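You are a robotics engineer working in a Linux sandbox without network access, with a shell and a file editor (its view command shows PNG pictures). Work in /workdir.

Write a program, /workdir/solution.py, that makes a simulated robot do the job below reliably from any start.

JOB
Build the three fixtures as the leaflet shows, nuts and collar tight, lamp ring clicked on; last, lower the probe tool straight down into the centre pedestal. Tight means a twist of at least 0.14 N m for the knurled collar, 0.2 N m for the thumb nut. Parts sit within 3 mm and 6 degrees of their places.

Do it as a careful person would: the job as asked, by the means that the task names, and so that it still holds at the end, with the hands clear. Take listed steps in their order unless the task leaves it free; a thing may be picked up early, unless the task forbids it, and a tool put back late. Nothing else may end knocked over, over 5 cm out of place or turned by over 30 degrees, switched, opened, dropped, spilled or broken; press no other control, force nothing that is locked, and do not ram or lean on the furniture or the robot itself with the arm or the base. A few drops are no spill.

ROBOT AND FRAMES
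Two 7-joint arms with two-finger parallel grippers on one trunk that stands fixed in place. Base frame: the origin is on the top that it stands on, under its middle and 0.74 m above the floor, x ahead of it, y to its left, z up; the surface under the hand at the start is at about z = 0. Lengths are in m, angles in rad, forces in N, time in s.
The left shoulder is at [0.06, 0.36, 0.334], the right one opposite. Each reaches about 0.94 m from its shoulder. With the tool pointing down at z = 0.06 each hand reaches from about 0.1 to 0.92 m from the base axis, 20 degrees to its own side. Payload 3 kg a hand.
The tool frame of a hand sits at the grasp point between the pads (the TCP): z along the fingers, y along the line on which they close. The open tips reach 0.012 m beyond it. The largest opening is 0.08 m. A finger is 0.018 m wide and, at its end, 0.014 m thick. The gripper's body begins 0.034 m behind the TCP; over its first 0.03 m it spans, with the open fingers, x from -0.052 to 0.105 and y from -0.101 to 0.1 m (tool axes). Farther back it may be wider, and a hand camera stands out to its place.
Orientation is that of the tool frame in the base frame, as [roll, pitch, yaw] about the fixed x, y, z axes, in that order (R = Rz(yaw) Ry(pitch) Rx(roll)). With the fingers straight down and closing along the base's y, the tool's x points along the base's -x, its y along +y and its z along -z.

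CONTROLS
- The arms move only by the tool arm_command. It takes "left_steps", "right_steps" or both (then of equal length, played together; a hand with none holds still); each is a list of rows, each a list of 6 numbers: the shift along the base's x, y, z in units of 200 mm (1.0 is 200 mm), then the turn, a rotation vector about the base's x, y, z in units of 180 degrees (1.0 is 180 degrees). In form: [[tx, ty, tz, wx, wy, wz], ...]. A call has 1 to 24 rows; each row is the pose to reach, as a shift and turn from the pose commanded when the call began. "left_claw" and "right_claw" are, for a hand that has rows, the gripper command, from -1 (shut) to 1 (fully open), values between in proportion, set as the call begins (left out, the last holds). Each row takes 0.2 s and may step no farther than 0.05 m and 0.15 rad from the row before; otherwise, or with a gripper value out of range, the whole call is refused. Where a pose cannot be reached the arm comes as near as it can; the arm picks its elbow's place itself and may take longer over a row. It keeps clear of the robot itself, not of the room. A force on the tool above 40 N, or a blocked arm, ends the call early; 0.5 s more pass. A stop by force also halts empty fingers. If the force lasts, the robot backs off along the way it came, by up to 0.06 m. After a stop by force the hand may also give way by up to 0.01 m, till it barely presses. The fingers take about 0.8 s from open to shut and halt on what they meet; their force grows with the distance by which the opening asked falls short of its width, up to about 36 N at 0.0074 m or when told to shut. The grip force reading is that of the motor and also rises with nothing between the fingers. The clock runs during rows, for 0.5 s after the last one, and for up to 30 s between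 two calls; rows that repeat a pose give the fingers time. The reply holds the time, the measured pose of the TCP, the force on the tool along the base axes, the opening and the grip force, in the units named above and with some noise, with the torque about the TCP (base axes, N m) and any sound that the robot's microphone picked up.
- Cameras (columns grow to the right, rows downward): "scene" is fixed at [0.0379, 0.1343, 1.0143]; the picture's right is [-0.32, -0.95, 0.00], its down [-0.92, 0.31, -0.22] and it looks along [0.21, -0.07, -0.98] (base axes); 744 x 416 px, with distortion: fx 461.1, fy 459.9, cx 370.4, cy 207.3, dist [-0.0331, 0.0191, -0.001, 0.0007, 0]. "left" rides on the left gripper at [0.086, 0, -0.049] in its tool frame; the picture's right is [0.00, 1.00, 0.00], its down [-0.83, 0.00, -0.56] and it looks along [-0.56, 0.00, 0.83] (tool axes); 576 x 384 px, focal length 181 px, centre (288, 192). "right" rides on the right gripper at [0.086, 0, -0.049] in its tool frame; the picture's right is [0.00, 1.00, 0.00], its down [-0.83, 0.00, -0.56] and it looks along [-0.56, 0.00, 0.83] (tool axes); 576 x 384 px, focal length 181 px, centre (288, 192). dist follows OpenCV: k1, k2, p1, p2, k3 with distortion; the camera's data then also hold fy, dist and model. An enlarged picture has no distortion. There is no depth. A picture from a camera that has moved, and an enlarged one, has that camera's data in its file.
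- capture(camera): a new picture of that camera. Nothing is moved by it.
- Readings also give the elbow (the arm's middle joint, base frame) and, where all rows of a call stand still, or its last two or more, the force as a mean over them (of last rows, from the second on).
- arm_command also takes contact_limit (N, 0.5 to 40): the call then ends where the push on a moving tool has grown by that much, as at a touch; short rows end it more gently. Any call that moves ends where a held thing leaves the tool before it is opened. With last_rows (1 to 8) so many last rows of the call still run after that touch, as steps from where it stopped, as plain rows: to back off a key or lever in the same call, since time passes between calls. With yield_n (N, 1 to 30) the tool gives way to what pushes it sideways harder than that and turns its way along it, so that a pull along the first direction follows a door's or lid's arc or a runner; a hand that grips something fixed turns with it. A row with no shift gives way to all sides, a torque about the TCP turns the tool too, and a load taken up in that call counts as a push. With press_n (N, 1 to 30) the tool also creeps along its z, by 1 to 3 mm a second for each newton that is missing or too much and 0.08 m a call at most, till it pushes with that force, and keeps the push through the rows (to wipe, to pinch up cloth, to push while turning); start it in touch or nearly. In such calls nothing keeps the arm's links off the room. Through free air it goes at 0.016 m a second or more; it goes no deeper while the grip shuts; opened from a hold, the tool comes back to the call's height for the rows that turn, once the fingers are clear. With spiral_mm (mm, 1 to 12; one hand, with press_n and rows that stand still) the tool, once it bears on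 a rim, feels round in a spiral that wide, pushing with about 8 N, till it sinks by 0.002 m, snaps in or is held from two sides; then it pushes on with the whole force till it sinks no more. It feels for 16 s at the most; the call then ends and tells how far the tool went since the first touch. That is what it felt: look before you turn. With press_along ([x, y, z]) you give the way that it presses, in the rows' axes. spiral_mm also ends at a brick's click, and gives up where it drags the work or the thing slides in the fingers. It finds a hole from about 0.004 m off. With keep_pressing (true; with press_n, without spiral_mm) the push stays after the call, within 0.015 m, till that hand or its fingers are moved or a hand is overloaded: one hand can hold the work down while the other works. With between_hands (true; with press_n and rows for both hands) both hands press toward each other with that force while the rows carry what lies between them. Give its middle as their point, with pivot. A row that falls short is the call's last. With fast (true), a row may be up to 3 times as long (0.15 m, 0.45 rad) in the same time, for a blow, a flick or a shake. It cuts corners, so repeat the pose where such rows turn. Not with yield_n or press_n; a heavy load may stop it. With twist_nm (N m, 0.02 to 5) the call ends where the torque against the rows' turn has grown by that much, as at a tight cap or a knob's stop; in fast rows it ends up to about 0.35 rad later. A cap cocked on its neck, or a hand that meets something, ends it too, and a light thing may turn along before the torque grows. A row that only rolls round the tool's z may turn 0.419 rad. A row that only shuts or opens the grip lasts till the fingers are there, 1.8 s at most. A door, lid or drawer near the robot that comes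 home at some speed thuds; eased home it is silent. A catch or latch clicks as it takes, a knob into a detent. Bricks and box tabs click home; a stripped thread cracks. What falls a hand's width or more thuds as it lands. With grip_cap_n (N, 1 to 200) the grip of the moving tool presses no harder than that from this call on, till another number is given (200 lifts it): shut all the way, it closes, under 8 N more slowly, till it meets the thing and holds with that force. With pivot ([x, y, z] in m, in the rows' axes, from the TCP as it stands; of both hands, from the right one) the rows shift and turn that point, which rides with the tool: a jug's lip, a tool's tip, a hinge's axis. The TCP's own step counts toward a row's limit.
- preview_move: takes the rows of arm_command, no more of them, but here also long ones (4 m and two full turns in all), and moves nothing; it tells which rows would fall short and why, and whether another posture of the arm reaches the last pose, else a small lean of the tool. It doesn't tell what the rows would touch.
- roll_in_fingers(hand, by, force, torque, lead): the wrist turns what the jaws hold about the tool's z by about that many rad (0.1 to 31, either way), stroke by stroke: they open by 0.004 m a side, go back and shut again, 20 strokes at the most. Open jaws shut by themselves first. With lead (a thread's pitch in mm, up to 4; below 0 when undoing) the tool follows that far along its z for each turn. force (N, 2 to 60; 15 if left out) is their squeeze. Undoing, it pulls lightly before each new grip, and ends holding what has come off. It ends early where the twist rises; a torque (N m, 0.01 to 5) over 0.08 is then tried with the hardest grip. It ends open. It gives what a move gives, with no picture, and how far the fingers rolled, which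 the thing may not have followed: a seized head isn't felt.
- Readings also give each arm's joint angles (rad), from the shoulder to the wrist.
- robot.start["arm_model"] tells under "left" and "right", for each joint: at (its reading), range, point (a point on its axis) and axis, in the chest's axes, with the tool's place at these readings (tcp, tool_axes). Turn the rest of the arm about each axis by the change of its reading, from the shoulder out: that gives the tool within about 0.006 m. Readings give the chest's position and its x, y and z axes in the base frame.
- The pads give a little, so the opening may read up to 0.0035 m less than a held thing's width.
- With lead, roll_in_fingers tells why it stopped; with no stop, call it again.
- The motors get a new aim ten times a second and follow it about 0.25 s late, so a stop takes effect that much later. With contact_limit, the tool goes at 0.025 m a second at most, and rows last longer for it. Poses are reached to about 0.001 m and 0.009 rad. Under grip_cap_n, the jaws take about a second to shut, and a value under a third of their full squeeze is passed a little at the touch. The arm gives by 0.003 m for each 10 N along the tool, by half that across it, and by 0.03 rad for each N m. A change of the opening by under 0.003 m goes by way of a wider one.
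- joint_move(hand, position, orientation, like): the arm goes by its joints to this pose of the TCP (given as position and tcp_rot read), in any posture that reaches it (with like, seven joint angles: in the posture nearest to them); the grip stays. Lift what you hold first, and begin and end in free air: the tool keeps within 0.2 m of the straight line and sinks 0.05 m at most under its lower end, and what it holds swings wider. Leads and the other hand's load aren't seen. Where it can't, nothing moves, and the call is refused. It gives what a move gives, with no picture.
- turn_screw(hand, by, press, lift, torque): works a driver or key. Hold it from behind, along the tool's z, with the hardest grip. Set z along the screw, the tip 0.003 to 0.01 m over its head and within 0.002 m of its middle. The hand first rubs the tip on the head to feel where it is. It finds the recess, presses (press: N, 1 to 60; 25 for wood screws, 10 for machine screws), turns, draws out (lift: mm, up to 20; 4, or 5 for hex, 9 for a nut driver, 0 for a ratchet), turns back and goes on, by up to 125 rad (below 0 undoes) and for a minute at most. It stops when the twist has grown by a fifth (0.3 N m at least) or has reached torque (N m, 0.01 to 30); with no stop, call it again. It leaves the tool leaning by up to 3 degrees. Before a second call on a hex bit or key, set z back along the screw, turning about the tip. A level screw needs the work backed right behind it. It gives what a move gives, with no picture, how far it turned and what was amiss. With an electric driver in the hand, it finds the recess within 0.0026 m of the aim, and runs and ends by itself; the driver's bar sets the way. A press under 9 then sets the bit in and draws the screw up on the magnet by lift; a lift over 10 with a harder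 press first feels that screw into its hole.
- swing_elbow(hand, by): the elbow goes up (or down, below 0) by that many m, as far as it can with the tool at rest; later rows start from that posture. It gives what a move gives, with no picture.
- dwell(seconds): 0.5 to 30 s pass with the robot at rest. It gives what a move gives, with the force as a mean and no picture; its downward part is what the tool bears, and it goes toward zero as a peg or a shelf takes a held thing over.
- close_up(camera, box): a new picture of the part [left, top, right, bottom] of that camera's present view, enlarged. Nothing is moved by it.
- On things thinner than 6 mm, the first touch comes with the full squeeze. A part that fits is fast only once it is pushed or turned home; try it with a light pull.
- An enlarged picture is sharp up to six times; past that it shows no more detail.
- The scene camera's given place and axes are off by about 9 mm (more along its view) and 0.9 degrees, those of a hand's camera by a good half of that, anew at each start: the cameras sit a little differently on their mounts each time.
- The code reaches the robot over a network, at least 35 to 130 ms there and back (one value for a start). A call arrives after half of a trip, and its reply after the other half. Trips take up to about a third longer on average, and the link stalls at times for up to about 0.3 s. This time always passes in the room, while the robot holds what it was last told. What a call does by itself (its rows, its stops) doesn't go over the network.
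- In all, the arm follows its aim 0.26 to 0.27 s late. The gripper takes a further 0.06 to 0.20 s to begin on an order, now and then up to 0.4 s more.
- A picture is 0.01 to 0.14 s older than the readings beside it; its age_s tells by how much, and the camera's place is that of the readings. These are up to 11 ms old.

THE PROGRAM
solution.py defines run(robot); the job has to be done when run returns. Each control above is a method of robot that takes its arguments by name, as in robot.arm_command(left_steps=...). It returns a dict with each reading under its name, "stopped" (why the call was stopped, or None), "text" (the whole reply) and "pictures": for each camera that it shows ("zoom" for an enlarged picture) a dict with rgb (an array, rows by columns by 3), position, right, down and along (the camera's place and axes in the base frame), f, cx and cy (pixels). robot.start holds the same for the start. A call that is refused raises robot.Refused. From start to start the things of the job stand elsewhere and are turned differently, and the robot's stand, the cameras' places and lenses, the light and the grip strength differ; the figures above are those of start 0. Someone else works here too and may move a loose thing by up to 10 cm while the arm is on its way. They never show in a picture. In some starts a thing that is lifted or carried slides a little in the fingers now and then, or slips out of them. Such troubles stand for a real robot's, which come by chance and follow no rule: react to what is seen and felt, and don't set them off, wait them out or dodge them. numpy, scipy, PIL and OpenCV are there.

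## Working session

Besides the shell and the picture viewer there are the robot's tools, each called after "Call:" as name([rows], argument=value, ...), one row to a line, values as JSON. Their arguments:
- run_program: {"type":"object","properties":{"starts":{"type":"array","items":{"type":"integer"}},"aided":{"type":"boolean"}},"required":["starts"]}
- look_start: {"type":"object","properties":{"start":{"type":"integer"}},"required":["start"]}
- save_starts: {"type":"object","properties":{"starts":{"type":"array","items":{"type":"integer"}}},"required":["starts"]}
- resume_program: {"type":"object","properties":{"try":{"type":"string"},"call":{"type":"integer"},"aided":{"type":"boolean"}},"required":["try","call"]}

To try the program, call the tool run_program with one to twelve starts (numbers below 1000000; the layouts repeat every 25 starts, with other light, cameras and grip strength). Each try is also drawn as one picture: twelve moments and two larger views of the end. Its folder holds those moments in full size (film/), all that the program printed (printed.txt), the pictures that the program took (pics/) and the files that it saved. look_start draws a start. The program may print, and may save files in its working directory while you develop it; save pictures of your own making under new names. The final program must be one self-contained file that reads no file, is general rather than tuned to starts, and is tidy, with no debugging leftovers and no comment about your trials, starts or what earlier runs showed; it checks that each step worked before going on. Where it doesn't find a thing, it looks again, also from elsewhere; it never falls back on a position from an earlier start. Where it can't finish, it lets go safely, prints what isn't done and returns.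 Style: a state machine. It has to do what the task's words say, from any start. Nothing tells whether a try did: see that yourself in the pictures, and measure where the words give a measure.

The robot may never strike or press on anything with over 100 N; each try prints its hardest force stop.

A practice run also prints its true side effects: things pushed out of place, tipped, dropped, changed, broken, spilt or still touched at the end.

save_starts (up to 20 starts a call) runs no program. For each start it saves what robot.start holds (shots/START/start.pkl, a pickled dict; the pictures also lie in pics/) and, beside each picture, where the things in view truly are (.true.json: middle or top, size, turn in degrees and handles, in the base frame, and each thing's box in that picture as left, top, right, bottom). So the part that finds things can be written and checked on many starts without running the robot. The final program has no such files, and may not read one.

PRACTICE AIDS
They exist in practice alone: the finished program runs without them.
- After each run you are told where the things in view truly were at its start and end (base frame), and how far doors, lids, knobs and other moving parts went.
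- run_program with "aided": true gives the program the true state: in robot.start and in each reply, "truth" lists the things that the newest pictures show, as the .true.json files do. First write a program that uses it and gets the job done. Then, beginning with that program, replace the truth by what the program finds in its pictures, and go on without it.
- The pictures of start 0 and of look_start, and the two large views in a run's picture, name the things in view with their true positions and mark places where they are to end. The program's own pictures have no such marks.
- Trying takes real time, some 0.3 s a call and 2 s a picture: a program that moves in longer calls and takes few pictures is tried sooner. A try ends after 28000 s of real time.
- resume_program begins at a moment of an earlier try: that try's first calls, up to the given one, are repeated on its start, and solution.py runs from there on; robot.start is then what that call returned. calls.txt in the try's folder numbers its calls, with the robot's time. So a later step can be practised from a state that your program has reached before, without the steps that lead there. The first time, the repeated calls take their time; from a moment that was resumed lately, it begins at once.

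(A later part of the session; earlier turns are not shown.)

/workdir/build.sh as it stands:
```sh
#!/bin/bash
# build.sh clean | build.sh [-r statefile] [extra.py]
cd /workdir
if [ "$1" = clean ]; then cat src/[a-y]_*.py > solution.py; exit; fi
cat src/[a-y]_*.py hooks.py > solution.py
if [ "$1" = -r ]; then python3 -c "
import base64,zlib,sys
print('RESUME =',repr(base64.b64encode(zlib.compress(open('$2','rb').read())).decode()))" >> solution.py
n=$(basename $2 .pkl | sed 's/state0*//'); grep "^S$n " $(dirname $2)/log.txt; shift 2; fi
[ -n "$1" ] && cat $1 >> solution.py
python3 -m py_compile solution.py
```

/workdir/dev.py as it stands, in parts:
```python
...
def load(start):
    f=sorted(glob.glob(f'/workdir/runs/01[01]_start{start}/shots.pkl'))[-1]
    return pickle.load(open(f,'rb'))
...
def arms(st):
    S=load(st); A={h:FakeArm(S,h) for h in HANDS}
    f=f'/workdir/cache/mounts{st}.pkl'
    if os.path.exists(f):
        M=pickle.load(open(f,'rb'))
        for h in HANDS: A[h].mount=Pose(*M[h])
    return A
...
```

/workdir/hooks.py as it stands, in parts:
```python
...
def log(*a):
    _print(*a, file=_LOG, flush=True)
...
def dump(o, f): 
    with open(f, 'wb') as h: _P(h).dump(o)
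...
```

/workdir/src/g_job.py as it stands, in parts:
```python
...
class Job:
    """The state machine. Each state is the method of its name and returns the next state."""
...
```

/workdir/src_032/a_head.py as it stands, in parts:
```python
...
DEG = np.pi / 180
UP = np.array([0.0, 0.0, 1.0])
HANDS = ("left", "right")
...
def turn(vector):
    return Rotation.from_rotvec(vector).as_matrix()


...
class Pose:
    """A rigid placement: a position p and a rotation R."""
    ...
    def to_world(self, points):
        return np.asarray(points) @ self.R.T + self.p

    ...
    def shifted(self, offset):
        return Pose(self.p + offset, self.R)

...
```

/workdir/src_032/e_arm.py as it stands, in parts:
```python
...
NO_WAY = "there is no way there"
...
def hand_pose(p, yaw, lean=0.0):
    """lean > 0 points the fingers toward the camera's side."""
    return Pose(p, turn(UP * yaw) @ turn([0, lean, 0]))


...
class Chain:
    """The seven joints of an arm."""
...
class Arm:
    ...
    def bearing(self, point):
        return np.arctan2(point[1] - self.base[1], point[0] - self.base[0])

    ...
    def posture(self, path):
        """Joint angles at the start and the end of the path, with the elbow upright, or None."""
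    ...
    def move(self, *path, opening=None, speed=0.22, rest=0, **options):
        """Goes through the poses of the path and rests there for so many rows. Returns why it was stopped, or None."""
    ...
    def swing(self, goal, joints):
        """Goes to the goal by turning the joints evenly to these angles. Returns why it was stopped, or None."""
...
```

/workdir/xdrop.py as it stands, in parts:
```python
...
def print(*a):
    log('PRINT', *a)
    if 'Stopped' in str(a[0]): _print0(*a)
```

```bash
cd /workdir && awk '/^S108 /,/^S125 /' runs/033_start9/log.txt | cut -c1-250 | head -50; grep -B2 -A2 REFUSED runs/032_start4/log.txt | cut -c1-200 | head -40
```

```text
S108 #567 GIVE_UP pedestal block real 4002 
PRINT Stopped at the pedestal block: it was not found.
PRINT Not done: pedestal block, nest base, first thumb nut, second thumb nut, chrome barrel, steel plate, brass core, blue ring, spring contact, green cell, pedestal barrel, knurled collar, lamp ring, reader housing, key tool, stylus tool, probe tool
S109 #567 NEXT_STEP nest base real 4002 
S110 #567 PLAN nest base real 4002 
S111 #567 APPROACH nest base real 4003 left grip (-34.0 0.0 14.5 y0.0 t0.0) w52 goal (309.8 -172.3 11.7 y-90.0 t0.0) SEAT
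  *#568 t1969 r3   -> (249.0 267.5 219.7 y73.3 t25.0) o80.0 F[0.1, 0.4, 0.0] T[-0.02, 0.0, -0.03] q[0.9,0.8,0.6,1.2,-0.4,1.7,0.2] right hand out of reach, approached as far as the arm can: row 1 (row 1: the arm would meet the other arm; short by 0.02
  *#569 t1970 r3   -> (249.0 267.5 219.7 y73.3 t25.0) o80.0 F[-0.6, -0.2, 0.3] T[-0.02, 0.01, -0.04] q[0.9,0.8,0.6,1.2,-0.4,1.7,0.2] right hand out of reach, approached as far as the arm can: row 1 (row 1: the arm would meet the other arm; short by 0
   #570 t1973 l0 joint_move  -> (534.8 192.1 191.8 y-35.5 t0.4) o47.9 F[0.1, -0.4, 0.0] T[-0.01, 0.02, 0.04] q[0.4,0.1,-0.0,2.4,-0.0,0.7,-0.3] 
  *REFUSED joint_move it found no way there; nothing moved
  *#571 t1977 l24   -> (473.2 30.5 154.7 y-52.6 t0.4) o47.9 F[0.3, 0.3, -0.5] T[-0.01, -0.02, -0.01] q[0.1,0.3,0.6,2.3,-0.2,0.6,-0.1] left hand out of reach, approached as far as the arm can: row 13 (row 13: the arm would meet the other arm; short by
S112 #571 PLAN nest base real 4012 
S113 #571 APPROACH nest base real 4013 left grip (0.0 0.0 15.9 y0.0 t25.0) w52 goal (190.0 -50.0 0.0 y-90.0 t0.0) FETCH
  *#572 t1979 r3   -> (249.0 267.4 219.7 y73.3 t25.0) o80.0 F[0.3, 0.3, -0.1] T[0.0, -0.01, -0.02] q[0.9,0.8,0.6,1.2,-0.4,1.7,0.2] right hand out of reach, approached as far as the arm can: row 1 (row 1: the arm would meet the other arm; short by 0.0
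  *#573 t1980 r3   -> (249.0 267.4 219.7 y73.3 t25.0) o80.0 F[-0.2, 0.4, 0.2] T[0.0, 0.02, -0.02] q[0.9,0.8,0.6,1.2,-0.4,1.7,0.2] right hand out of reach, approached as far as the arm can: row 1 (row 1: the arm would meet the other arm; short by 0.01
  *REFUSED joint_move it found no way there; nothing moved
  *#574 t1982 l24   -> (473.3 30.6 154.8 y-52.6 t0.4) o47.9 F[0.5, -0.9, -0.1] T[-0.03, -0.01, 0.0] q[0.1,0.3,0.6,2.3,-0.2,0.6,-0.1] left hand out of reach, approached as far as the arm can: row 1 (row 1: the arm would meet the other arm; short by 0.
S114 #574 PLAN nest base real 4019 
S115 #574 APPROACH nest base real 4021 left grip (-34.0 0.0 15.6 y0.0 t15.0) w52 goal (190.0 -50.0 0.0 y-90.0 t0.0) FETCH
  *#575 t1986 r3   -> (248.9 267.4 219.7 y73.3 t25.0) o80.0 F[0.5, -0.3, 0.3] T[0.0, 0.01, -0.03] q[0.9,0.8,0.6,1.2,-0.4,1.7,0.2] right hand out of reach, approached as far as the arm can: row 1 (row 1: the arm would meet the other arm; short by 0.02
  *#576 t1987 r3   -> (249.0 267.4 219.7 y73.3 t25.0) o80.0 F[-0.7, 0.5, -0.4] T[0.0, 0.02, 0.01] q[0.9,0.8,0.6,1.2,-0.4,1.7,0.2] right hand out of reach, approached as far as the arm can: row 1 (row 1: the arm would meet the other arm; short by 0.02
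  *REFUSED joint_move it found no way there; nothing moved
  *#577 t1988 l24   -> (473.3 30.6 154.8 y-52.6 t0.4) o47.9 F[0.0, -0.6, -0.7] T[-0.02, 0.02, -0.04] q[0.1,0.3,0.6,2.3,-0.2,0.6,-0.1] left hand out of reach, approached as far as the arm can: row 1 (row 1: the arm would meet the other arm; short by 0
S116 #577 PLAN nest base real 4029 
S117 #577 APPROACH nest base real 4032 right grip (-34.0 0.0 15.8 y180.0 t35.0) w52 goal (165.0 -25.0 0.0 y180.0 t0.0) FETCH
   #578 t1994 l0 joint_move  -> (359.8 640.7 279.8 y19.8 t0.0) o47.9 F[1.0, -1.2, -0.4] T[-0.02, 0.04, 0.02] q[-0.7,-0.3,-0.0,2.6,-0.0,0.9,-0.4] 
   #579 t1995 l2   -> (359.6 639.5 280.1 y19.8 t0.1) o47.9 F[-0.2, -0.1, 0.0] T[0.0, 0.0, -0.01] q[-0.7,-0.4,-0.0,2.6,-0.0,0.9,-0.4] 
  *REFUSED joint_move it found no way there; nothing moved
  *#580 t1996 r24   -> (249.0 267.5 219.7 y73.3 t25.0) o80.0 F[0.2, 0.1, -0.1] T[0.01, 0.02, 0.0] q[0.9,0.8,0.6,1.2,-0.4,1.7,0.2] right hand out of reach, approached as far as the arm can: row 1 (row 1: the arm would meet the other arm; short by 0.01
S118 #580 PLAN nest base real 4040 
S119 #580 APPROACH nest base real 4045 right grip (-34.0 0.0 15.5 y180.0 t40.0) w52 goal (440.0 -475.0 0.0 y180.0 t0.0) FETCH
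  *REFUSED joint_move it found no way there; nothing moved
  *#581 t2003 r24   -> (249.0 267.5 219.7 y73.3 t25.0) o80.0 F[0.6, -0.6, 0.7] T[0.0, -0.01, -0.01] q[0.9,0.8,0.6,1.2,-0.4,1.7,0.2] right hand out of reach, approached as far as the arm can: row 1 (row 1: the arm would meet the other arm; short by 0.
S120 #581 PLAN nest base real 4052 
S121 #581 APPROACH nest base real 4055 right grip (0.0 0.0 15.2 y180.0 t45.0) w52 goal (190.0 -50.0 0.0 y-90.0 t0.0) FETCH
  *REFUSED joint_move it found no way there; nothing moved
  *#582 t2008 r24   -> (249.0 267.5 219.7 y73.3 t25.0) o80.0 F[-0.2, 0.4, -0.6] T[0.02, 0.03, 0.02] q[0.9,0.8,0.6,1.2,-0.4,1.7,0.2] right hand out of reach, approached as far as the arm can: row 1 (row 1: the arm would meet the other arm; short by 0.
S122 #582 PLAN nest base real 4060 
S123 #582 APPROACH nest base real 4062 left grip (0.0 0.0 15.6 y0.0 t15.0) w52 goal (190.0 -50.0 0.0 y-90.0 t0.0) FETCH
  *#583 t2011 r3   -> (249.0 267.5 219.7 y73.3 t25.0) o80.0 F[-0.3, 0.3, 0.8] T[0.01, 0.0, 0.02] q[0.9,0.8,0.6,1.2,-0.4,1.7,0.2] right hand out of reach, approached as far as the arm can: row 1 (row 1: the arm would meet the other arm; short by 0.02 
  *#584 t2012 r3   -> (249.0 267.5 219.7 y73.3 t25.0) o80.0 F[-0.4, 0.1, 1.9] T[0.03, 0.0, 0.01] q[0.9,0.8,0.6,1.2,-0.4,1.7,0.2] right hand out of reach, approached as far as the arm can: row 1 (row 1: the arm would meet the other arm; short by 0.019
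   #585 t2015 l0 joint_move  -> (547.7 181.3 188.3 y-36.4 t7.8) o47.9 F[-0.3, -0.4, 0.1] T[-0.01, -0.01, 0.0] q[0.3,0.1,0.0,2.4,0.0,0.5,-0.3] 
  *REFUSED joint_move it found no way there; nothing moved
  *#586 t2019 l24   -> (484.8 16.8 153.3 y-52.8 t10.2) o47.9 F[0.0, 0.4, 0.7] T[0.0, 0.02, -0.03] q[0.2,0.2,0.4,2.4,-0.2,0.4,-0.1] left hand out of reach, approached as far as the arm can: row 13 (row 13: the arm would meet the other arm; short by 0.
S124 #586 PLAN nest base real 4073 
S125 #586 APPROACH nest base real 4077 right grip (0.0 0.0 15.5 y180.0 t40.0) w52 goal (190.0 -50.0 0.0 y-90.0 t0.0) FETCH
   #78 t156 r2   -> (359.9 -639.9 280.5 y-20.0 t0.4) o59.7 F[0.1, 0.8, -0.2] T[0.05, 0.0, 0.02] q[-0.7,-0.3,-0.0,2.6,-0.0,0.9,-0.4] 
   #79 t160 l0 joint_move  -> (651.0 183.2 306.7 y-76.1 t0.7) o79.9 F[-0.1, 0.5, -0.2] T[0.01, 0.02, -0.02] q[0.3,0.2,-0.0,1.8,-0.0,1.1,-1.0] 
  *REFUSED joint_move it found no way there; nothing moved
S17 #79 PLAN pedestal block real 193 
S18 #79 APPROACH pedestal block real 193 right grip (0.0 -11.0 31.0 y90.0 t40.0) w27 goal (440.0 -475.0 0.0 y-90.0 t0.0) FETCH
--
   #415 t1023 l2   -> (360.3 640.2 280.4 y20.1 t0.2) o25.5 F[-0.3, 0.6, -0.3] T[-0.02, 0.02, 0.01] q[-0.7,-0.4,-0.0,2.6,-0.0,0.9,-0.4] 
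   #416 t1027 r0 joint_move  -> (585.7 -200.3 289.8 y65.0 t0.3) o80.2 F[0.2, 0.2, -0.5] T[0.01, -0.02, 0.0] q[0.2,0.0,0.1,2.1,-0.0,1.0,-0.8] 
  *REFUSED joint_move it found no way there; nothing moved
S110 #416 PLAN blue ring real 1088 
S111 #416 APPROACH blue ring real 1088 right grip (0.0 0.0 14.2 y165.0 t0.0) w30 goal (309.6 82.4 28.7 y-75.0 t0.0) SEAT
   #417 t1030 r0 joint_move  -> (478.6 88.7 276.5 y115.1 t0.7) o80.2 F[0.5, -0.2, -0.1] T[0.02, 0.0, 0.02] q[0.7,0.2,0.1,1.9,-0.0,1.0,-1.2] 
  *REFUSED joint_move it found no way there; nothing moved
S112 #417 PLAN blue ring real 1091 
S113 #417 APPROACH blue ring real 1091 right grip (0.0 0.0 14.2 y135.0 t0.0) w30 goal (309.6 82.4 28.7 y-45.0 t0.0) SEAT
  *REFUSED joint_move it found no way there; nothing moved
S114 #417 PLAN blue ring real 1091 
S115 #417 APPROACH blue ring real 1091 right grip (0.0 0.0 14.2 y180.0 t0.0) w30 goal (309.6 82.4 28.7 y-90.0 t0.0) SEAT
  *REFUSED joint_move it found no way there; nothing moved
S116 #417 PLAN blue ring real 1092 
S117 #417 APPROACH blue ring real 1094 left grip (0.0 0.0 15.2 y-30.0 t40.0) w30 goal (390.0 425.0 0.0 y124.8 t0.0) FETCH
--
S174 #630 APPROACH lamp ring real 1521 right grip (0.0 0.0 14.2 y150.0 t0.0) w23 goal (310.1 -49.5 86.9 y-75.0 t0.0) SEAT
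   #631 t1432 r0 joint_move  -> (317.2 170.8 99.0 y122.5 t1.5) o43.1 F[0.6, 0.7, 0.2] T[-0.02, 0.02, 0.03] q[1.0,0.5,0.1,2.1,-0.0,0.6,-1.0] 
  *REFUSED joint_move it found no way there; nothing moved
   #632 t1433 r4   -> (357.5 141.0 119.3 y122.5 t1.5) o43.1 F[0.2, 0.1, -0.6] T[0.02, 0.02, 0.01] q[0.9,0.4,0.1,2.1,-0.0,0.6,-1.1] 
  *REFUSED joint_move it found no way there; nothing moved
S175 #632 PLAN lamp ring real 1525 
S176 #632 APPROACH lamp ring real 1525 right grip (0.0 0.0 14.2 y165.0 t0.0) w23 goal (310.1 -49.5 86.9 y-90.0 t0.0) SEAT
  *REFUSED joint_move it found no way there; nothing moved
S177 #632 PLAN lamp ring real 1526 
S178 #632 APPROACH lamp ring real 1526 right grip (0.0 0.0 14.2 y180.0 t0.0) w23 goal (310.1 -49.5 86.9 y-105.0 t0.0) SEAT
  *REFUSED joint_move it found no way there; nothing moved
S179 #632 PLAN lamp ring real 1526 
S180 #632 APPROACH lamp ring real 1527 right grip (0.0 0.0 14.2 y-165.0 t0.0) w23 goal (310.1 -49.5 86.9 y-120.0 t0.0) SEAT
  *REFUSED joint_move it found no way there; nothing moved
S181 #632 PLAN lamp ring real 1527 
S182 #632 APPROACH lamp ring real 1528 right grip (0.0 0.0 14.2 y-150.0 t0.0) w23 goal (310.1 -49.5 86.9 y-135.0 t0.0) SEAT
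  *REFUSED joint_move it found no way there; nothing moved
S183 #632 PLAN lamp ring real 1529 
```

```bash
cd /workdir && cp -r src src_033 && cat > xk.py <<'E'
import pickle
def run(robot):
    job = Job(robot); data = []
    side = int(abs(robot.start['left_position'][0] * 1e4)) % 2
    for a in job.arms:
        a.move(a.pose.shifted(UP * 0.05))
        rest = hand_pose((0.36, 0.64 * a.side, 0.28), 20 * DEG * a.side); a.swing(rest, a.posture([rest])[0])
    for arm, other in (job.arms, job.arms[::-1]):
        for z in (0.11, 0.22):
            for ang in (-10, -35, -60):
                for roll, lean in ((0, 0), (70, 0), (-70, 0), (0, 25)):
                    way = turn(UP * ang * DEG * other.side)[:, 0]
                    last = None
                    for d in np.arange(0.32, 0.12, -0.02):
                        p = arm.other_base + way * d + UP * z
                        pose = hand_pose(p, arm.bearing(p) + roll * DEG, lean * DEG)
                        q = arm.posture([pose])
                        if not q: log(arm.hand, z, ang, roll, lean, 'own limit', round(d, 2)); break
                        s = arm.swing(pose, q[0])
                        data.append((arm.hand, q[0], arm.joints, other.joints, s))
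                        if s or np.abs(arm.joints - q[0]).max() > 0.25:
                            log(arm.hand, z, ang, roll, lean, round(d, 2), s, np.round(arm.joints - q[0], 2)); break
        rest = hand_pose((0.36, 0.64 * arm.side, 0.28), 20 * DEG * arm.side)
        mid = hand_pose((0.45, 0, 0.3), 0); arm.swing(mid, arm.posture([mid])[0]); arm.swing(rest, arm.posture([rest])[0])
        pickle.dump((data, robot.start['arm_model'], robot.start['chest position']), open('k.pkl', 'wb'))
E
./build.sh xk.py
```

```text
(no output)
```

Call:
run_program(starts=[0])

```text
start 0: the program ran to its end; ended at 202 s after 167 calls; force stops 22, the hardest at 63 N; side effects: none; picture: runs/034_start0/film.png
truly, at the start (base frame, m): rotary base middle [0.23, 0.202, 0.009], turned -80.0 degrees; steel plate middle [0.339, 0.216, 0.014], turned -91.0 degrees; chrome barrel middle [0.405, 0.288, 0.022], turned -90.0 degrees; blue ring middle [0.186, 0.322, 0.005], turned -59.0 degrees; brass core middle [0.405, 0.246, 0.02], turned -90.0 degrees; trial key tool middle [0.405, -0.325, 0.056], turned -90.0 degrees; pedestal block middle [0.22, -0.321, 0.02], turned -108.0 degrees; green cell middle [0.383, 0.415, 0.013], turned -109.0 degrees; spring contact middle [0.405, 0.204, 0.024], turned -90.0 degrees; pedestal barrel middle [0.405, 0.162, 0.035], turned -90.0 degrees; trial probe tool middle [0.405, -0.269, 0.047], turned -90.0 degrees; nest base middle [0.134, -0.187, 0.006], turned -132.0 degrees; reader housing middle [0.326, -0.348, 0.007], turned -85.0 degrees; trial stylus tool middle [0.405, -0.381, 0.047], turned -90.0 degrees; knurled collar middle [0.312, 0.304, 0.007], turned -84.0 degrees; lamp ring middle [0.323, 0.413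, 0.005], turned -75.0 degrees
truly, at the end (base frame, m): rotary base middle [0.23, 0.202, 0.009], turned -80.0 degrees; steel plate middle [0.339, 0.216, 0.014], turned -91.0 degrees; chrome barrel middle [0.397, 0.286, 0.021], turned -81.0 degrees; brass core middle [0.405, 0.246, 0.02], turned -88.0 degrees; trial key tool middle [0.405, -0.325, 0.056], turned -90.0 degrees; pedestal block middle [0.22, -0.321, 0.02], turned -108.0 degrees; green cell middle [0.383, 0.415, 0.013], turned -109.0 degrees; spring contact middle [0.399, 0.203, 0.025], turned -90.0 degrees; pedestal barrel middle [0.381, 0.188, 0.019], turned 119.0 degrees; trial probe tool middle [0.405, -0.269, 0.047], turned -90.0 degrees; nest base middle [0.134, -0.187, 0.006], turned -132.0 degrees; reader housing middle [0.326, -0.348, 0.007], turned -85.0 degrees; trial stylus tool middle [0.405, -0.381, 0.047], turned -90.0 degrees; thumb nut middle [0.518, 0.444, 0.009], turned -118.0 degrees; thumb nut middle [0.502, -0.333, 0.009], turned -53.0 degrees; tape measure middle [0.685, -0.52, 0.033], turned -110.0 degrees
```

```bash
cd /workdir && grep -E "^(left|right) " runs/034_start0/log.txt | cut -c1-170
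```

```text
left 0.11 -10 0 0 0.32 stopped (left hand): the force on the tool passed its limit at 53 N (the readings are from after the stop); the commanded pose is now the measured 
left 0.11 -10 70 0 0.32 stopped (left hand): the force on the tool passed its limit at 58 N (the readings are from after the stop); the commanded pose is now the measured
left 0.11 -10 -70 0 0.32 stopped (left hand): the force on the tool passed its limit at 45 N (the readings are from after the stop); the commanded pose is now the measure
left 0.11 -10 0 25 own limit 0.32
left 0.11 -35 0 0 0.32 stopped (left hand): the force on the tool passed its limit at 45 N (the readings are from after the stop); the commanded pose is now the measured 
left 0.11 -35 70 0 0.32 stopped (left hand): the force on the tool passed its limit at 52 N (the readings are from after the stop); the commanded pose is now the measured
left 0.11 -35 -70 0 0.32 stopped (left hand): the force on the tool passed its limit at 46 N (the readings are from after the stop); the commanded pose is now the measure
left 0.11 -35 0 25 0.32 stopped (left hand): the force on the tool passed its limit at 44 N (the readings are from after the stop); the commanded pose is now the measured
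left 0.11 -60 0 0 0.32 stopped (left hand): the force on the tool passed its limit at 43 N (the readings are from after the stop); the commanded pose is now the measured 
left 0.11 -60 70 0 0.32 stopped (left hand): the force on the tool passed its limit at 59 N (the readings are from after the stop); the commanded pose is now the measured
left 0.11 -60 -70 0 0.32 stopped (left hand): the force on the tool passed its limit at 51 N (the readings are from after the stop); the commanded pose is now the measure
left 0.11 -60 0 25 0.32 stopped (left hand): the force on the tool passed its limit at 50 N (the readings are from after the stop); the commanded pose is now the measured
left 0.22 -10 0 0 0.24 there is no way there [-0.04  0.01  0.02 -0.03 -0.02  0.02  0.01]
left 0.22 -10 70 0 0.24 there is no way there [-0.05  0.01  0.03 -0.02 -0.02  0.01  0.01]
left 0.22 -10 -70 0 0.24 there is no way there [-0.06  0.02  0.04 -0.03 -0.03  0.02  0.02]
left 0.22 -10 0 25 own limit 0.32
left 0.22 -35 0 0 0.24 there is no way there [-0.02 -0.01 -0.02  0.02  0.01 -0.01 -0.  ]
left 0.22 -35 70 0 0.2 there is no way there [-0.07 -0.02  0.04  0.03 -0.01 -0.01  0.01]
left 0.22 -35 -70 0 0.18 there is no way there [-0.03 -0.02  0.    0.03 -0.   -0.01  0.  ]
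left 0.22 -35 0 25 0.24 there is no way there [-0.02 -0.02 -0.01  0.03  0.01 -0.02  0.  ]
left 0.22 -60 0 0 0.18 there is no way there [-0.13 -0.04  0.12  0.05 -0.03 -0.01  0.02]
left 0.22 -60 70 0 0.22 there is no way there [-0.13 -0.04  0.11  0.05 -0.01 -0.01  0.01]
left 0.22 -60 -70 0 0.2 there is no way there [-0.07 -0.04  0.05  0.06 -0.01 -0.02  0.01]
left 0.22 -60 0 25 0.24 there is no way there [-0.03 -0.04  0.    0.06  0.   -0.02  0.  ]
right 0.11 -10 0 0 0.32 stopped (right hand): the force on the tool passed its limit at 56 N (the readings are from after the stop); the commanded pose is now the measure
right 0.11 -10 70 0 0.32 stopped (right hand): the force on the tool passed its limit at 40 N (the readings are from after the stop); the commanded pose is now the measur
right 0.11 -10 -70 0 0.32 stopped (right hand): the force on the tool passed its limit at 63 N (the readings are from after the stop); the commanded pose is now the measu
right 0.11 -10 0 25 own limit 0.32
right 0.11 -35 0 0 0.32 stopped (right hand): the force on the tool passed its limit at 43 N (the readings are from after the stop); the commanded pose is now the measure
right 0.11 -35 70 0 0.32 stopped (right hand): the force on the tool passed its limit at 44 N (the readings are from after the stop); the commanded pose is now the measur
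right 0.11 -35 -70 0 0.32 stopped (right hand): the force on the tool passed its limit at 46 N (the readings are from after the stop); the commanded pose is now the measu
right 0.11 -35 0 25 0.32 stopped (right hand): the force on the tool passed its limit at 41 N (the readings are from after the stop); the commanded pose is now the measur
right 0.11 -60 0 0 0.32 stopped (right hand): the force on the tool passed its limit at 47 N (the readings are from after the stop); the commanded pose is now the measure
right 0.11 -60 70 0 0.32 stopped (right hand): the force on the tool passed its limit at 54 N (the readings are from after the stop); the commanded pose is now the measur
right 0.11 -60 -70 0 0.32 stopped (right hand): the force on the tool passed its limit at 48 N (the readings are from after the stop); the commanded pose is now the measu
right 0.11 -60 0 25 0.32 stopped (right hand): the force on the tool passed its limit at 40 N (the readings are from after the stop); the commanded pose is now the measur
right 0.22 -10 0 0 0.24 there is no way there [-0.05  0.01  0.02 -0.02 -0.02  0.01  0.01]
right 0.22 -10 70 0 0.24 there is no way there [-0.07  0.01  0.05 -0.02 -0.04  0.01  0.02]
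right 0.22 -10 -70 0 0.24 there is no way there [-0.06  0.01  0.04 -0.02 -0.03  0.01  0.02]
right 0.22 -10 0 25 own limit 0.32
right 0.22 -35 0 0 0.24 there is no way there [-0.03 -0.02 -0.01  0.02  0.01 -0.01  0.  ]
right 0.22 -35 70 0 0.18 there is no way there [-0.03 -0.02  0.    0.03 -0.   -0.01  0.01]
right 0.22 -35 -70 0 0.2 there is no way there [-0.01 -0.02 -0.02  0.03  0.01 -0.01 -0.01]
right 0.22 -35 0 25 0.24 there is no way there [-0.02 -0.02 -0.01  0.03  0.   -0.01  0.  ]
right 0.22 -60 0 0 0.18 there is no way there [-0.14 -0.04  0.12  0.06 -0.02 -0.02  0.02]
right 0.22 -60 70 0 0.2 there is no way there [-0.07 -0.04  0.05  0.05 -0.01 -0.01  0.01]
right 0.22 -60 -70 0 0.22 there is no way there [-0.11 -0.04  0.08  0.05 -0.01 -0.01  0.01]
right 0.22 -60 0 25 0.24 there is no way there [-0.03 -0.04  0.    0.06  0.   -0.02 -0.  ]
```

```bash
cd /workdir && cat ld.py | head -30; cat > k1.py <<'E'
import pickle, numpy as np
exec(open('/dev/stdin').read()) if 0 else None
import glob
exec(''.join(open(f).read() for f in sorted(glob.glob('src/[a-y]_*.py'))))
data, model, chest = pickle.load(open('runs/034_start0/k.pkl','rb'))
ch = {h: Chain(model[h], chest) for h in HANDS}
np.set_printoptions(precision=3, suppress=True, linewidth=200)
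print(ch['left'].points, ch['left'].axes)
def pts(c, q):
    link, P, A = Pose(), [], []
    for R, axis, point in zip(turn(c.axes * (q - c.at)[:, None]), c.axes, c.points):
        P.append(link.to_world(point)); A.append(link.R @ axis); link = link * Pose(point - R @ point, R)
    return np.array(P), np.array(A), link * c.hand
def spheres(c, q):
    P, A, h = pts(c, q)
    S = {}
    S['base'] = np.linspace(P[0] * [1, 1, 0], P[1], 12)
    S['sh'] = P[1] + np.linspace(-.06, .06, 5)[:, None] * A[1]
    S['up'] = np.linspace(P[1], P[2], 12)
    S['el'] = P[3] + np.linspace(-.06, .06, 5)[:, None] * A[3]
    S['fore'] = np.linspace(P[4] - .38 * A[4] * np.sign(A[4] @ (P[4] - P[3])), P[4], 14)
    S['wr'] = np.linspace(P[5], P[6], 5)
    S['l7'] = np.linspace(h.to_world(UP * .29), h.to_world(UP * .1), 8)
    S['hand'] = h.to_world(np.linspace([0, -.07, .065], [0, .07, .065], 6))
    return S
from scipy.spatial.distance import cdist
prev = None
for hand, q, qa, qo, s in data:
    if s and s != NO_WAY: continue
    A, B = spheres(ch[hand], q), spheres(ch['left' if hand == 'right' else 'right'], qo)
    d = sorted((round(cdist(A[a], B[b]).min() * 1000), a, b) for a in A for b in B)[:3]
    if s: print(hand, 'OK', prev, ' NO', d)
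    prev = d
E
python3 k1.py
```

```text
from dev import *
import io
_KINDS = {k.name: k for k in [BASE_PLATE, LEAFLET, PARTS_RACK, TOOL_RACK, STAND] + [s.part for s in STEPS]}
class _U(pickle.Unpickler):
    def persistent_load(s, i):
        return _KINDS[i[1]] if i[0] == 'kind' else None if i[0] == 'link' else State[i[1]] if i[0] == 'state' else Purpose[i[1]] if i[0] == 'purpose' else globals()[i[1]]
def ldp(f): return _U(open(f,'rb')).load()
def ldfit(f):
    kind, guess, pose, vs = ldp(f); views=[]
    for d in vs:
        v=View.__new__(View); v.__dict__.update(d); v.smooth=v.smooth.astype(np.float32); views.append(v)
    return kind, guess, pose, views
[[ 0.06   0.36   0.334]
 [ 0.06   0.36   0.334]
 [-0.033  0.362  0.636]
 [ 0.045  0.359  0.66 ]
 [ 0.413  0.346  0.522]
 [ 0.413  0.346  0.522]
 [ 0.501  0.343  0.415]] [[ 0.     0.    -1.   ]
 [ 0.02   1.     0.   ]
 [ 0.295 -0.006 -0.955]
 [ 0.036  0.999  0.005]
 [-0.841  0.028  0.54 ]
 [ 0.033  0.999  0.   ]
 [ 0.     0.     1.   ]]
left OK [(160, 'hand', 'sh'), (192, 'hand', 'base'), (198, 'hand', 'up')]  NO [(142, 'hand', 'sh'), (172, 'hand', 'base'), (178, 'hand', 'up')]
left OK [(209, 'wr', 'sh'), (210, 'hand', 'hand'), (217, 'l7', 'sh')]  NO [(190, 'wr', 'sh'), (197, 'l7', 'sh'), (203, 'hand', 'sh')]
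left OK [(185, 'hand', 'sh'), (209, 'wr', 'sh'), (217, 'hand', 'hand')]  NO [(168, 'hand', 'sh'), (190, 'wr', 'sh'), (197, 'l7', 'sh')]
left OK [(143, 'hand', 'sh'), (194, 'hand', 'base'), (200, 'hand', 'up')]  NO [(125, 'hand', 'sh'), (174, 'hand', 'base'), (181, 'hand', 'up')]
left OK [(146, 'hand', 'sh'), (163, 'l7', 'sh'), (163, 'wr', 'sh')]  NO [(128, 'hand', 'sh'), (143, 'l7', 'sh'), (143, 'wr', 'sh')]
left OK [(143, 'l7', 'sh'), (143, 'wr', 'sh'), (150, 'hand', 'sh')]  NO [(123, 'l7', 'sh'), (123, 'wr', 'sh'), (131, 'hand', 'sh')]
left OK [(140, 'hand', 'sh'), (186, 'hand', 'base'), (194, 'hand', 'up')]  NO [(122, 'hand', 'sh'), (165, 'hand', 'base'), (174, 'hand', 'up')]
left OK [(126, 'hand', 'sh'), (142, 'l7', 'sh'), (142, 'wr', 'sh')]  NO [(113, 'hand', 'sh'), (123, 'l7', 'sh'), (123, 'wr', 'sh')]
left OK [(128, 'hand', 'sh'), (179, 'hand', 'base'), (183, 'l7', 'sh')]  NO [(109, 'hand', 'sh'), (158, 'hand', 'base'), (162, 'l7', 'sh')]
left OK [(146, 'hand', 'sh'), (162, 'l7', 'sh'), (162, 'wr', 'sh')]  NO [(127, 'hand', 'sh'), (142, 'l7', 'sh'), (142, 'wr', 'sh')]
left OK [(150, 'hand', 'sh'), (161, 'l7', 'sh'), (174, 'wr', 'sh')]  NO [(134, 'hand', 'sh'), (140, 'l7', 'sh'), (153, 'wr', 'sh')]
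right OK [(161, 'hand', 'sh'), (192, 'hand', 'base'), (198, 'hand', 'up')]  NO [(142, 'hand', 'sh'), (172, 'hand', 'base'), (178, 'hand', 'up')]
right OK [(185, 'hand', 'sh'), (209, 'wr', 'sh'), (215, 'hand', 'hand')]  NO [(168, 'hand', 'sh'), (191, 'wr', 'sh'), (197, 'l7', 'sh')]
right OK [(209, 'hand', 'hand'), (209, 'wr', 'sh'), (217, 'l7', 'sh')]  NO [(191, 'wr', 'sh'), (197, 'l7', 'sh'), (203, 'hand', 'sh')]
right OK [(143, 'hand', 'sh'), (194, 'hand', 'base'), (200, 'hand', 'up')]  NO [(125, 'hand', 'sh'), (174, 'hand', 'base'), (181, 'hand', 'up')]
right OK [(143, 'l7', 'sh'), (143, 'wr', 'sh'), (150, 'hand', 'sh')]  NO [(123, 'l7', 'sh'), (123, 'wr', 'sh'), (132, 'hand', 'sh')]
right OK [(146, 'hand', 'sh'), (163, 'l7', 'sh'), (163, 'wr', 'sh')]  NO [(128, 'hand', 'sh'), (143, 'l7', 'sh'), (143, 'wr', 'sh')]
right OK [(140, 'hand', 'sh'), (186, 'hand', 'base'), (194, 'hand', 'up')]  NO [(122, 'hand', 'sh'), (165, 'hand', 'base'), (174, 'hand', 'up')]
right OK [(126, 'hand', 'sh'), (142, 'l7', 'sh'), (142, 'wr', 'sh')]  NO [(112, 'hand', 'sh'), (122, 'l7', 'sh'), (123, 'wr', 'sh')]
right OK [(146, 'hand', 'sh'), (162, 'l7', 'sh'), (162, 'wr', 'sh')]  NO [(127, 'hand', 'sh'), (142, 'l7', 'sh'), (142, 'wr', 'sh')]
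right OK [(128, 'hand', 'sh'), (179, 'hand', 'base'), (182, 'l7', 'sh')]  NO [(109, 'hand', 'sh'), (158, 'hand', 'base'), (162, 'l7', 'sh')]
right OK [(149, 'hand', 'sh'), (161, 'l7', 'sh'), (174, 'wr', 'sh')]  NO [(133, 'hand', 'sh'), (140, 'l7', 'sh'), (153, 'wr', 'sh')]
```

```bash
cd /workdir && grep -n -A14 "def sidestep" runs/032_start3/*.py src_029/*.py 2>/dev/null | head -40; grep -n -A20 "def travel" src_029/g_job.py; ls runs/033_start8 | grep -v -E "^(fit|state)"; awk '/^S377 /,/^S400 /' runs/033_start8/log.txt | grep -v "^   #" | cut -c1-220 | head -50
```

```text
runs/032_start3/solution.py:1437:    def sidestep(self, arm, load):
runs/032_start3/solution.py-1438-        """Takes a hand that is close to the other arm's base a step away from it. Returns whether it did."""
runs/032_start3/solution.py-1439-        away = (arm.aim.p - arm.other_base) * [1, 1, 0]
runs/032_start3/solution.py-1440-        for shift in (turn(UP * way * DEG) @ unit(away) * 0.05 + UP * rise for rise in (0.02, 0.06, 0.1) for way in (0, 45, -45)):
runs/032_start3/solution.py-1441-            steps = [arm.aim.shifted(UP * shift[2]), arm.aim.shifted(shift)]
runs/032_start3/solution.py-1442-            if np.linalg.norm(away) < 0.36 and all(self.scene.clearance(arm.opening, load)(pose) for pose in steps):
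runs/032_start3/solution.py-1443-                return not arm.move(*steps, speed=0.1)
runs/032_start3/solution.py-1444-        return False
runs/032_start3/solution.py-1445-
runs/032_start3/solution.py-1446-    def park(self, arm):
runs/032_start3/solution.py-1447-        rest = hand_pose((0.36, 0.64 * arm.side, 0.28), 20 * DEG * arm.side)
runs/032_start3/solution.py-1448-        if np.linalg.norm(arm.pose.p - rest.p) > 0.01:
runs/032_start3/solution.py-1449-            self.travel(arm, rest, rest=0)
runs/032_start3/solution.py-1450-
runs/032_start3/solution.py-1451-    def make_way(self, arm):
56:    def travel(self, arm, *path, opening=None, rest=2):
57-        """Goes up, across and down to the first pose, ready for the others. Returns why it was stopped, or None."""
58-        load = (self.part, self.held) if self.held else None
59-        route = self.scene.route(arm, arm.aim, arm.joints, list(path), max(arm.opening, opening or 0), load)
60-        if route is None:
61-            return NO_WAY
62-        stopped = np.linalg.norm(route.up.p - arm.aim.p) > 2 * MM and arm.move(route.up, speed=0.12)
63-        stopped = stopped or arm.swing(route.over, route.joints_over)
64-        if not stopped and len(path) > 1 and not arm.can_follow(*path):
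65-            return NO_WAY
66-        return stopped or arm.move(path[0], opening=opening, rest=rest)
67-
68-    def park(self, arm):
69-        rest = hand_pose((0.36, 0.64 * arm.side, 0.28), 20 * DEG * arm.side)
70-        if np.linalg.norm(arm.pose.p - rest.p) > 0.01:
71-            self.travel(arm, rest, rest=0)
72-
73-    def make_way(self, arm):
74-        self.park(self.arms[arm is self.arms[0]])
75-
76-    def overlook(self, arm, place, lean):
calls.txt
film
film.png
log.txt
pics
printed.txt
solution.py
S377 #1505 NEXT_STEP reader housing real 5344 
S378 #1505 PLAN reader housing real 5344 
S379 #1505 APPROACH reader housing real 5346 right grip (0.0 0.0 18.9 y90.0 t25.0) w62 goal (440.0 -475.0 0.0 y-90.0 t0.0) FETCH
  FIT270 refine reader housing sup 0.98 n296 d=[ 0.   -0.18 -0.07] (286.0 -335.4 -0.0 y-66.4 t0.1)
  FIT271 refine reader housing sup 0.93 n296 d=[ 0.   -0.16 -0.08] (286.0 -335.4 -0.0 y113.6 t0.1)
S380 #1509 GRASP reader housing real 5353 
  *#1511 t3931 r8  {'contact_limit': 6} -> (287.0 -335.7 19.8 y23.5 t25.0) o69.6 F[0.4, 0.7, 0.1] T[0.02, -0.01, -0.01] q[0.4,0.2,-0.2,2.9,-0.1,0.4,-0.1] 
S381 #1512 CARRY reader housing real 5360 
  *DROP at [ 386.6 -384.4  120.6]
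S382 #1516 RECOVER reader housing real 5372 
PRINT reader housing: it slipped out of the fingers
S383 #1517 SEARCH reader housing real 5373 
  FIT272 refine reader housing sup 0.13 n558 d=[ 2.14 -3.02 -0.  ] (288.1 -338.4 -0.0 y-59.6 t0.1)
S384 #1523 SEARCH reader housing real 5395 
S385 #1523 INSPECT reader housing real 5395 
  *#1531 t3977 l7  {'left_claw': 0.2} -> (285.1 -360.5 195.8 y-90.1 t0.0) o47.9 F[-0.6, 0.2, 0.0] T[0.0, -0.01, 0.02] q[0.6,1.4,1.5,1.1,-1.4,1.6,0.1] left hand out of reach, approached as far as the arm can: row 2 (row 2
  *REFUSED joint_move it found no way there; nothing moved
  *#1533 t3982 l17   -> (260.3 -363.8 257.7 y-94.5 t1.9) o47.9 F[-1.0, -0.3, -0.3] T[0.0, -0.01, 0.0] q[0.7,1.3,1.5,1.0,-1.3,1.7,0.1] left hand out of reach, approached as far as the arm can: row 3 (row 3: the arm would 
  *#1534 t3984 l2   -> (260.6 -363.8 260.8 y-94.5 t1.9) o47.9 F[0.7, -0.2, 0.6] T[-0.01, 0.02, -0.03] q[0.7,1.3,1.5,1.0,-1.3,1.7,0.1] left hand out of reach, approached as far as the arm can: row 1 (row 1: the arm would 
  *#1535 t3985 l2   -> (260.5 -363.8 260.9 y-94.5 t1.9) o47.9 F[0.0, -0.7, -0.3] T[0.01, 0.0, 0.02] q[0.7,1.3,1.5,1.0,-1.3,1.7,0.1] left hand out of reach, approached as far as the arm can: row 1 (row 1: the arm would me
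  *#1536 t3987 l2   -> (260.5 -363.8 261.9 y-94.5 t1.9) o47.9 F[-0.6, 0.0, 0.8] T[0.01, 0.02, 0.01] q[0.7,1.3,1.5,1.0,-1.3,1.7,0.1] left hand out of reach, approached as far as the arm can: row 1 (row 1: the arm would me
  *#1537 t3988 l2   -> (260.5 -363.8 261.8 y-94.5 t1.9) o47.9 F[-0.4, -0.6, -0.9] T[-0.01, -0.04, 0.02] q[0.7,1.3,1.5,1.0,-1.3,1.7,0.1] left hand out of reach, approached as far as the arm can: row 1 (row 1: the arm woul
  *#1538 t3990 l2   -> (260.6 -363.8 261.8 y-94.5 t1.9) o47.9 F[-0.8, -0.3, 0.1] T[-0.03, 0.0, 0.04] q[0.7,1.3,1.5,1.0,-1.3,1.7,0.1] left hand out of reach, approached as far as the arm can: row 1 (row 1: the arm would m
  *#1539 t3992 l21   -> (260.6 -363.8 261.8 y-94.5 t1.9) o47.9 F[-0.1, -0.4, -0.3] T[0.03, -0.01, -0.01] q[0.7,1.3,1.5,1.0,-1.3,1.7,0.1] left hand out of reach, approached as far as the arm can: row 1 (row 1: the arm wou
  *REFUSED joint_move it found no way there; nothing moved
  *#1540 t3995 l24   -> (260.6 -363.8 261.8 y-94.5 t1.9) o47.9 F[0.9, 0.5, 0.6] T[0.03, -0.01, 0.01] q[0.7,1.3,1.5,1.0,-1.3,1.7,0.1] left hand out of reach, approached as far as the arm can: row 1 (row 1: the arm would m
  *REFUSED joint_move it found no way there; nothing moved
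  *#1541 t3997 l24   -> (260.6 -363.8 261.8 y-94.5 t1.9) o47.9 F[-0.7, -0.4, -0.2] T[-0.01, 0.0, 0.01] q[0.7,1.3,1.5,1.0,-1.3,1.7,0.1] left hand out of reach, approached as far as the arm can: row 1 (row 1: the arm would
  FIT273 refine reader housing sup 0.99 n276 d=[ 0.21  0.11 -0.05] (285.1 -360.7 -0.0 y-130.8 t0.0)
  FIT274 refine reader housing sup 0.95 n276 d=[ 0.22  0.12 -0.05] (285.1 -360.6 -0.0 y49.2 t0.0)
  FIT275 refine reader housing sup 0.98 n138 d=[ 0.08  0.2  -0.12] (285.0 -360.6 14.3 y164.6 t179.9)
  FIT276 refine reader housing sup 0.98 n138 d=[ 0.08  0.2  -0.12] (285.0 -360.6 14.3 y-15.4 t179.9)
  FIT277 slanted reader housing sup 0.99 n276 d=[-0.18  0.17 -0.09] (284.9 -360.5 -0.1 y-130.8 t1.0)
S386 #1541 PLAN reader housing real 5461 
S387 #1541 APPROACH reader housing real 5463 left grip (0.0 0.0 17.5 y90.0 t0.0) w62 goal (190.0 -50.0 0.0 y-90.0 t0.0) FETCH
  *#1542 t4005 l3   -> (260.6 -363.8 261.8 y-94.5 t1.9) o47.9 F[-0.8, -0.7, 0.3] T[0.01, 0.03, -0.01] q[0.7,1.3,1.5,1.0,-1.3,1.7,0.1] left hand out of reach, approached as far as the arm can: row 1 (row 1: the arm would 
  *#1543 t4007 l3   -> (260.5 -363.8 261.8 y-94.5 t1.9) o47.9 F[0.1, -0.6, 0.3] T[-0.01, 0.01, 0.02] q[0.7,1.3,1.5,1.0,-1.3,1.7,0.1] left hand out of reach, approached as far as the arm can: row 1 (row 1: the arm would m
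S388 #1543 PLAN reader housing real 5473 
S389 #1543 APPROACH reader housing real 5475 left grip (0.0 0.0 17.5 y0.0 t0.0) w40 goal (190.0 -50.0 0.0 y-90.0 t0.0) FETCH
  *#1544 t4011 l2   -> (260.5 -363.8 261.8 y-94.5 t1.9) o47.9 F[-0.3, -0.5, -0.4] T[0.03, 0.05, 0.01] q[0.7,1.3,1.5,1.0,-1.3,1.7,0.1] left hand out of reach, approached as far as the arm can: row 1 (row 1: the arm would 
  *#1545 t4012 l2   -> (260.6 -363.8 261.8 y-94.5 t1.9) o47.9 F[-0.4, -0.3, -0.1] T[0.01, -0.03, 0.04] q[0.7,1.3,1.5,1.0,-1.3,1.7,0.1] left hand out of reach, approached as far as the arm can: row 1 (row 1: the arm would
S390 #1545 PLAN reader housing real 5482 
S391 #1545 APPROACH reader housing real 5484 left grip (0.0 0.0 18.6 y0.0 t15.0) w40 goal (190.0 -50.0 0.0 y-90.0 t0.0) FETCH
  *#1546 t4017 l2   -> (260.5 -363.8 261.8 y-94.5 t1.9) o47.9 F[1.6, 0.2, -0.2] T[-0.01, 0.01, 0.0] q[0.7,1.3,1.5,1.0,-1.3,1.7,0.1] left hand out of reach, approached as far as the arm can: row 1 (row 1: the arm would me
  *#1547 t4019 l2   -> (260.6 -363.8 261.8 y-94.5 t1.9) o47.9 F[-0.5, -0.5, 0.3] T[0.0, 0.0, 0.02] q[0.7,1.3,1.5,1.0,-1.3,1.7,0.1] left hand out of reach, approached as far as the arm can: row 1 (row 1: the arm would mee
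S392 #1547 PLAN reader housing real 5492 
S393 #1547 APPROACH reader housing real 5494 left grip (0.0 0.0 17.5 y-90.0 t0.0) w62 goal (190.0 -25.0 0.0 y-90.0 t0.0) FETCH
  *REFUSED joint_move it found no way there; nothing moved
  *#1548 t4023 l22   -> (260.5 -363.8 261.8 y-94.5 t1.9) o47.9 F[0.4, 0.6, 0.6] T[-0.01, -0.01, 0.01] q[0.7,1.3,1.5,1.0,-1.3,1.7,0.1] left hand out of reach, approached as far as the arm can: row 1 (row 1: the arm would 
S394 #1548 PLAN reader housing real 5500 
```

```bash
cd /workdir && awk '/^S159 /,/^S180 /' runs/033_start8/log.txt | grep -v "^   #" | cut -c1-170 | head -70; cat fv.py
```

```text
S159 #650 NEXT_STEP chrome barrel real 1891 
S160 #650 PLAN chrome barrel real 1891 
S161 #650 APPROACH chrome barrel real 1892 left grip (0.0 0.0 32.0 y30.0 t0.0) w20 goal (309.8 81.6 15.9 y-90.0 t0.0) SEAT
  FIT142 refine chrome barrel sup 0.96 n430 d=[ 0.85  0.33 -0.01] (404.6 288.4 4.0 y-89.9 t0.1)
S162 #656 GRASP chrome barrel real 1898 
  *#658 t1555 l8  {'contact_limit': 6} -> (405.2 288.6 36.2 y-59.9 t0.2) o27.8 F[0.3, 0.2, 0.5] T[-0.04, 0.01, 0.01] q[0.2,0.2,0.0,2.8,0.0,0.1,-0.9] 
S163 #659 CARRY chrome barrel real 1902 
  *DROP at [386.  205.   96.1]
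S164 #663 RECOVER chrome barrel real 1908 
PRINT chrome barrel: it slipped out of the fingers
S165 #664 SEARCH chrome barrel real 1909 
  FIT143 refine chrome barrel sup 0.38 n435 d=[ 1.82  2.01 -0.01] (311.6 83.6 15.9 y-90.0 t0.0)
  FIT144 refine chrome barrel sup 0.36 n816 d=[-0.84 -2.81  0.01] (403.7 285.5 4.0 y-89.9 t0.1)
S166 #670 SEARCH chrome barrel real 1938 
  FIT145 refine chrome barrel sup 0.61 n298 d=[1.33 1.9  0.02] (311.1 83.5 15.9 y-90.0 t0.1)
  FIT146 refine chrome barrel sup 0.35 n874 d=[-2.   -4.76  0.01] (402.6 283.6 4.0 y-89.9 t0.1)
S167 #679 SEARCH chrome barrel real 1984 
S168 #679 INSPECT chrome barrel real 1984 
  FIT147 refine chrome barrel sup 0.30 n716 d=[-0.81 -2.35 -0.02] (310.3 81.1 15.9 y-90.0 t0.1)
  FIT148 refine chrome barrel sup 0.28 n598 d=[-0.84 -2.48  0.03] (310.3 81.0 52.0 y155.2 t179.9)
  FIT149 slanted chrome barrel sup 0.44 n708 d=[-2.17  3.6  -5.05] (308.1 84.7 10.9 y-89.7 t9.5)
S169 #690 SEARCH chrome barrel real 2018 
  FIT150 refine chrome barrel sup 0.32 n437 d=[ 1.08  3.21 -0.  ] (310.9 84.8 15.9 y-90.0 t0.0)
  FIT151 refine chrome barrel sup 0.44 n920 d=[-1.08 -2.35 -0.01] (403.5 286.0 4.0 y-89.9 t0.1)
S170 #696 SEARCH chrome barrel real 2053 
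  FIT152 refine chrome barrel sup 0.41 n829 d=[-0.55 -2.82 -0.02] (309.2 78.8 15.9 y-90.0 t0.0)
S171 #706 SEARCH chrome barrel real 2093 
S172 #706 INSPECT chrome barrel real 2093 
  FIT153 refine chrome barrel sup 0.31 n850 d=[-4.54  6.68  0.01] (345.2 -86.3 21.6 y178.6 t89.0)
  FIT154 refine chrome barrel sup 0.39 n1007 d=[-3.19  6.68 -0.04] (346.0 -50.3 22.2 y-1.0 t91.1)
  FIT155 slanted chrome barrel sup 0.58 n961 d=[0.23 0.65 6.22] (346.2 -49.6 28.4 y-3.2 t104.9)
S173 #712 PLAN chrome barrel real 2115 
S174 #712 APPROACH chrome barrel real 2116 right grip (2.6 21.1 9.0 y60.5 t93.6) w-8 goal (385.9 -44.5 28.4 y-3.2 t104.9) DRAG
  FIT156 refine chrome barrel sup 0.65 n470 d=[-4.42 -0.72  0.  ] (341.8 -50.3 28.4 y3.0 t104.9)
S175 #716 DRAG chrome barrel real 2122 
  *#718 t1745 r4  {'contact_limit': 3} -> (345.8 -64.2 41.1 y51.6 t14.8) o0.0 F[0.1, -0.1, 0.3] T[-0.01, 0.02, 0.0] q[0.7,0.4,0.1,2.8,0.0,-0.2,-0.2] 
  *#719 t1747 r8  {'press_n': 5, 'press_along': [0, 0, -1]} -> (389.6 -58.3 37.1 y51.8 t15.1) o0.0 F[0.1, 1.0, -0.6] T[-0.03, -0.01, -0.03] q[0.6,0.4,0.1,2.7,-0.0,-0.2,-0
S176 #720 SEARCH chrome barrel real 2127 
  FIT157 refine chrome barrel sup 0.37 n620 d=[-0.32 -3.43  0.  ] (309.5 78.2 15.9 y-90.0 t0.0)
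  FIT158 refine chrome barrel sup 0.42 n1214 d=[0.22 3.19 0.02] (342.0 -47.1 28.4 y7.3 t104.9)
S177 #727 SEARCH chrome barrel real 2153 
  FIT159 refine chrome barrel sup 0.69 n304 d=[-1.84 -3.39  0.02] (307.9 78.2 15.9 y-90.0 t0.0)
  FIT160 refine chrome barrel sup 0.19 n1225 d=[ 2.46  2.48 -0.02] (344.3 -47.9 28.4 y3.5 t104.9)
S178 #737 SEARCH chrome barrel real 2194 
S179 #737 INSPECT chrome barrel real 2194 
  FIT161 refine chrome barrel sup 0.27 n725 d=[ 2.21  2.42 -0.01] (310.2 80.6 15.9 y-90.0 t0.1)
  FIT162 refine chrome barrel sup 0.27 n604 d=[ 2.09  2.2  -0.  ] (310.0 80.4 51.9 y-66.1 t180.0)
  FIT163 slanted chrome barrel sup 0.40 n733 d=[-2.44  6.37 -3.11] (307.7 87.0 12.8 y-89.6 t13.8)
S180 #743 SEARCH chrome barrel real 2217 
"""fv.py dir n n n : montage of fits (all views), overlay with current models"""
from ld import *
import sys
ims=[]
for n in sys.argv[2:]:
    kind,guess,pose,views=ldfit(f'runs/{sys.argv[1]}/fit{int(n):03d}.pkl')
    for v in views[:2]:
        im=overlay(v,[(kind.shape,pose)],size=(432,288)); from PIL import ImageDraw; ImageDraw.Draw(im).text((3,3),n,fill=(255,255,0)); ims.append(im)
mont(ims,'v/a.png',3 if len(ims)!=4 else 2)
```

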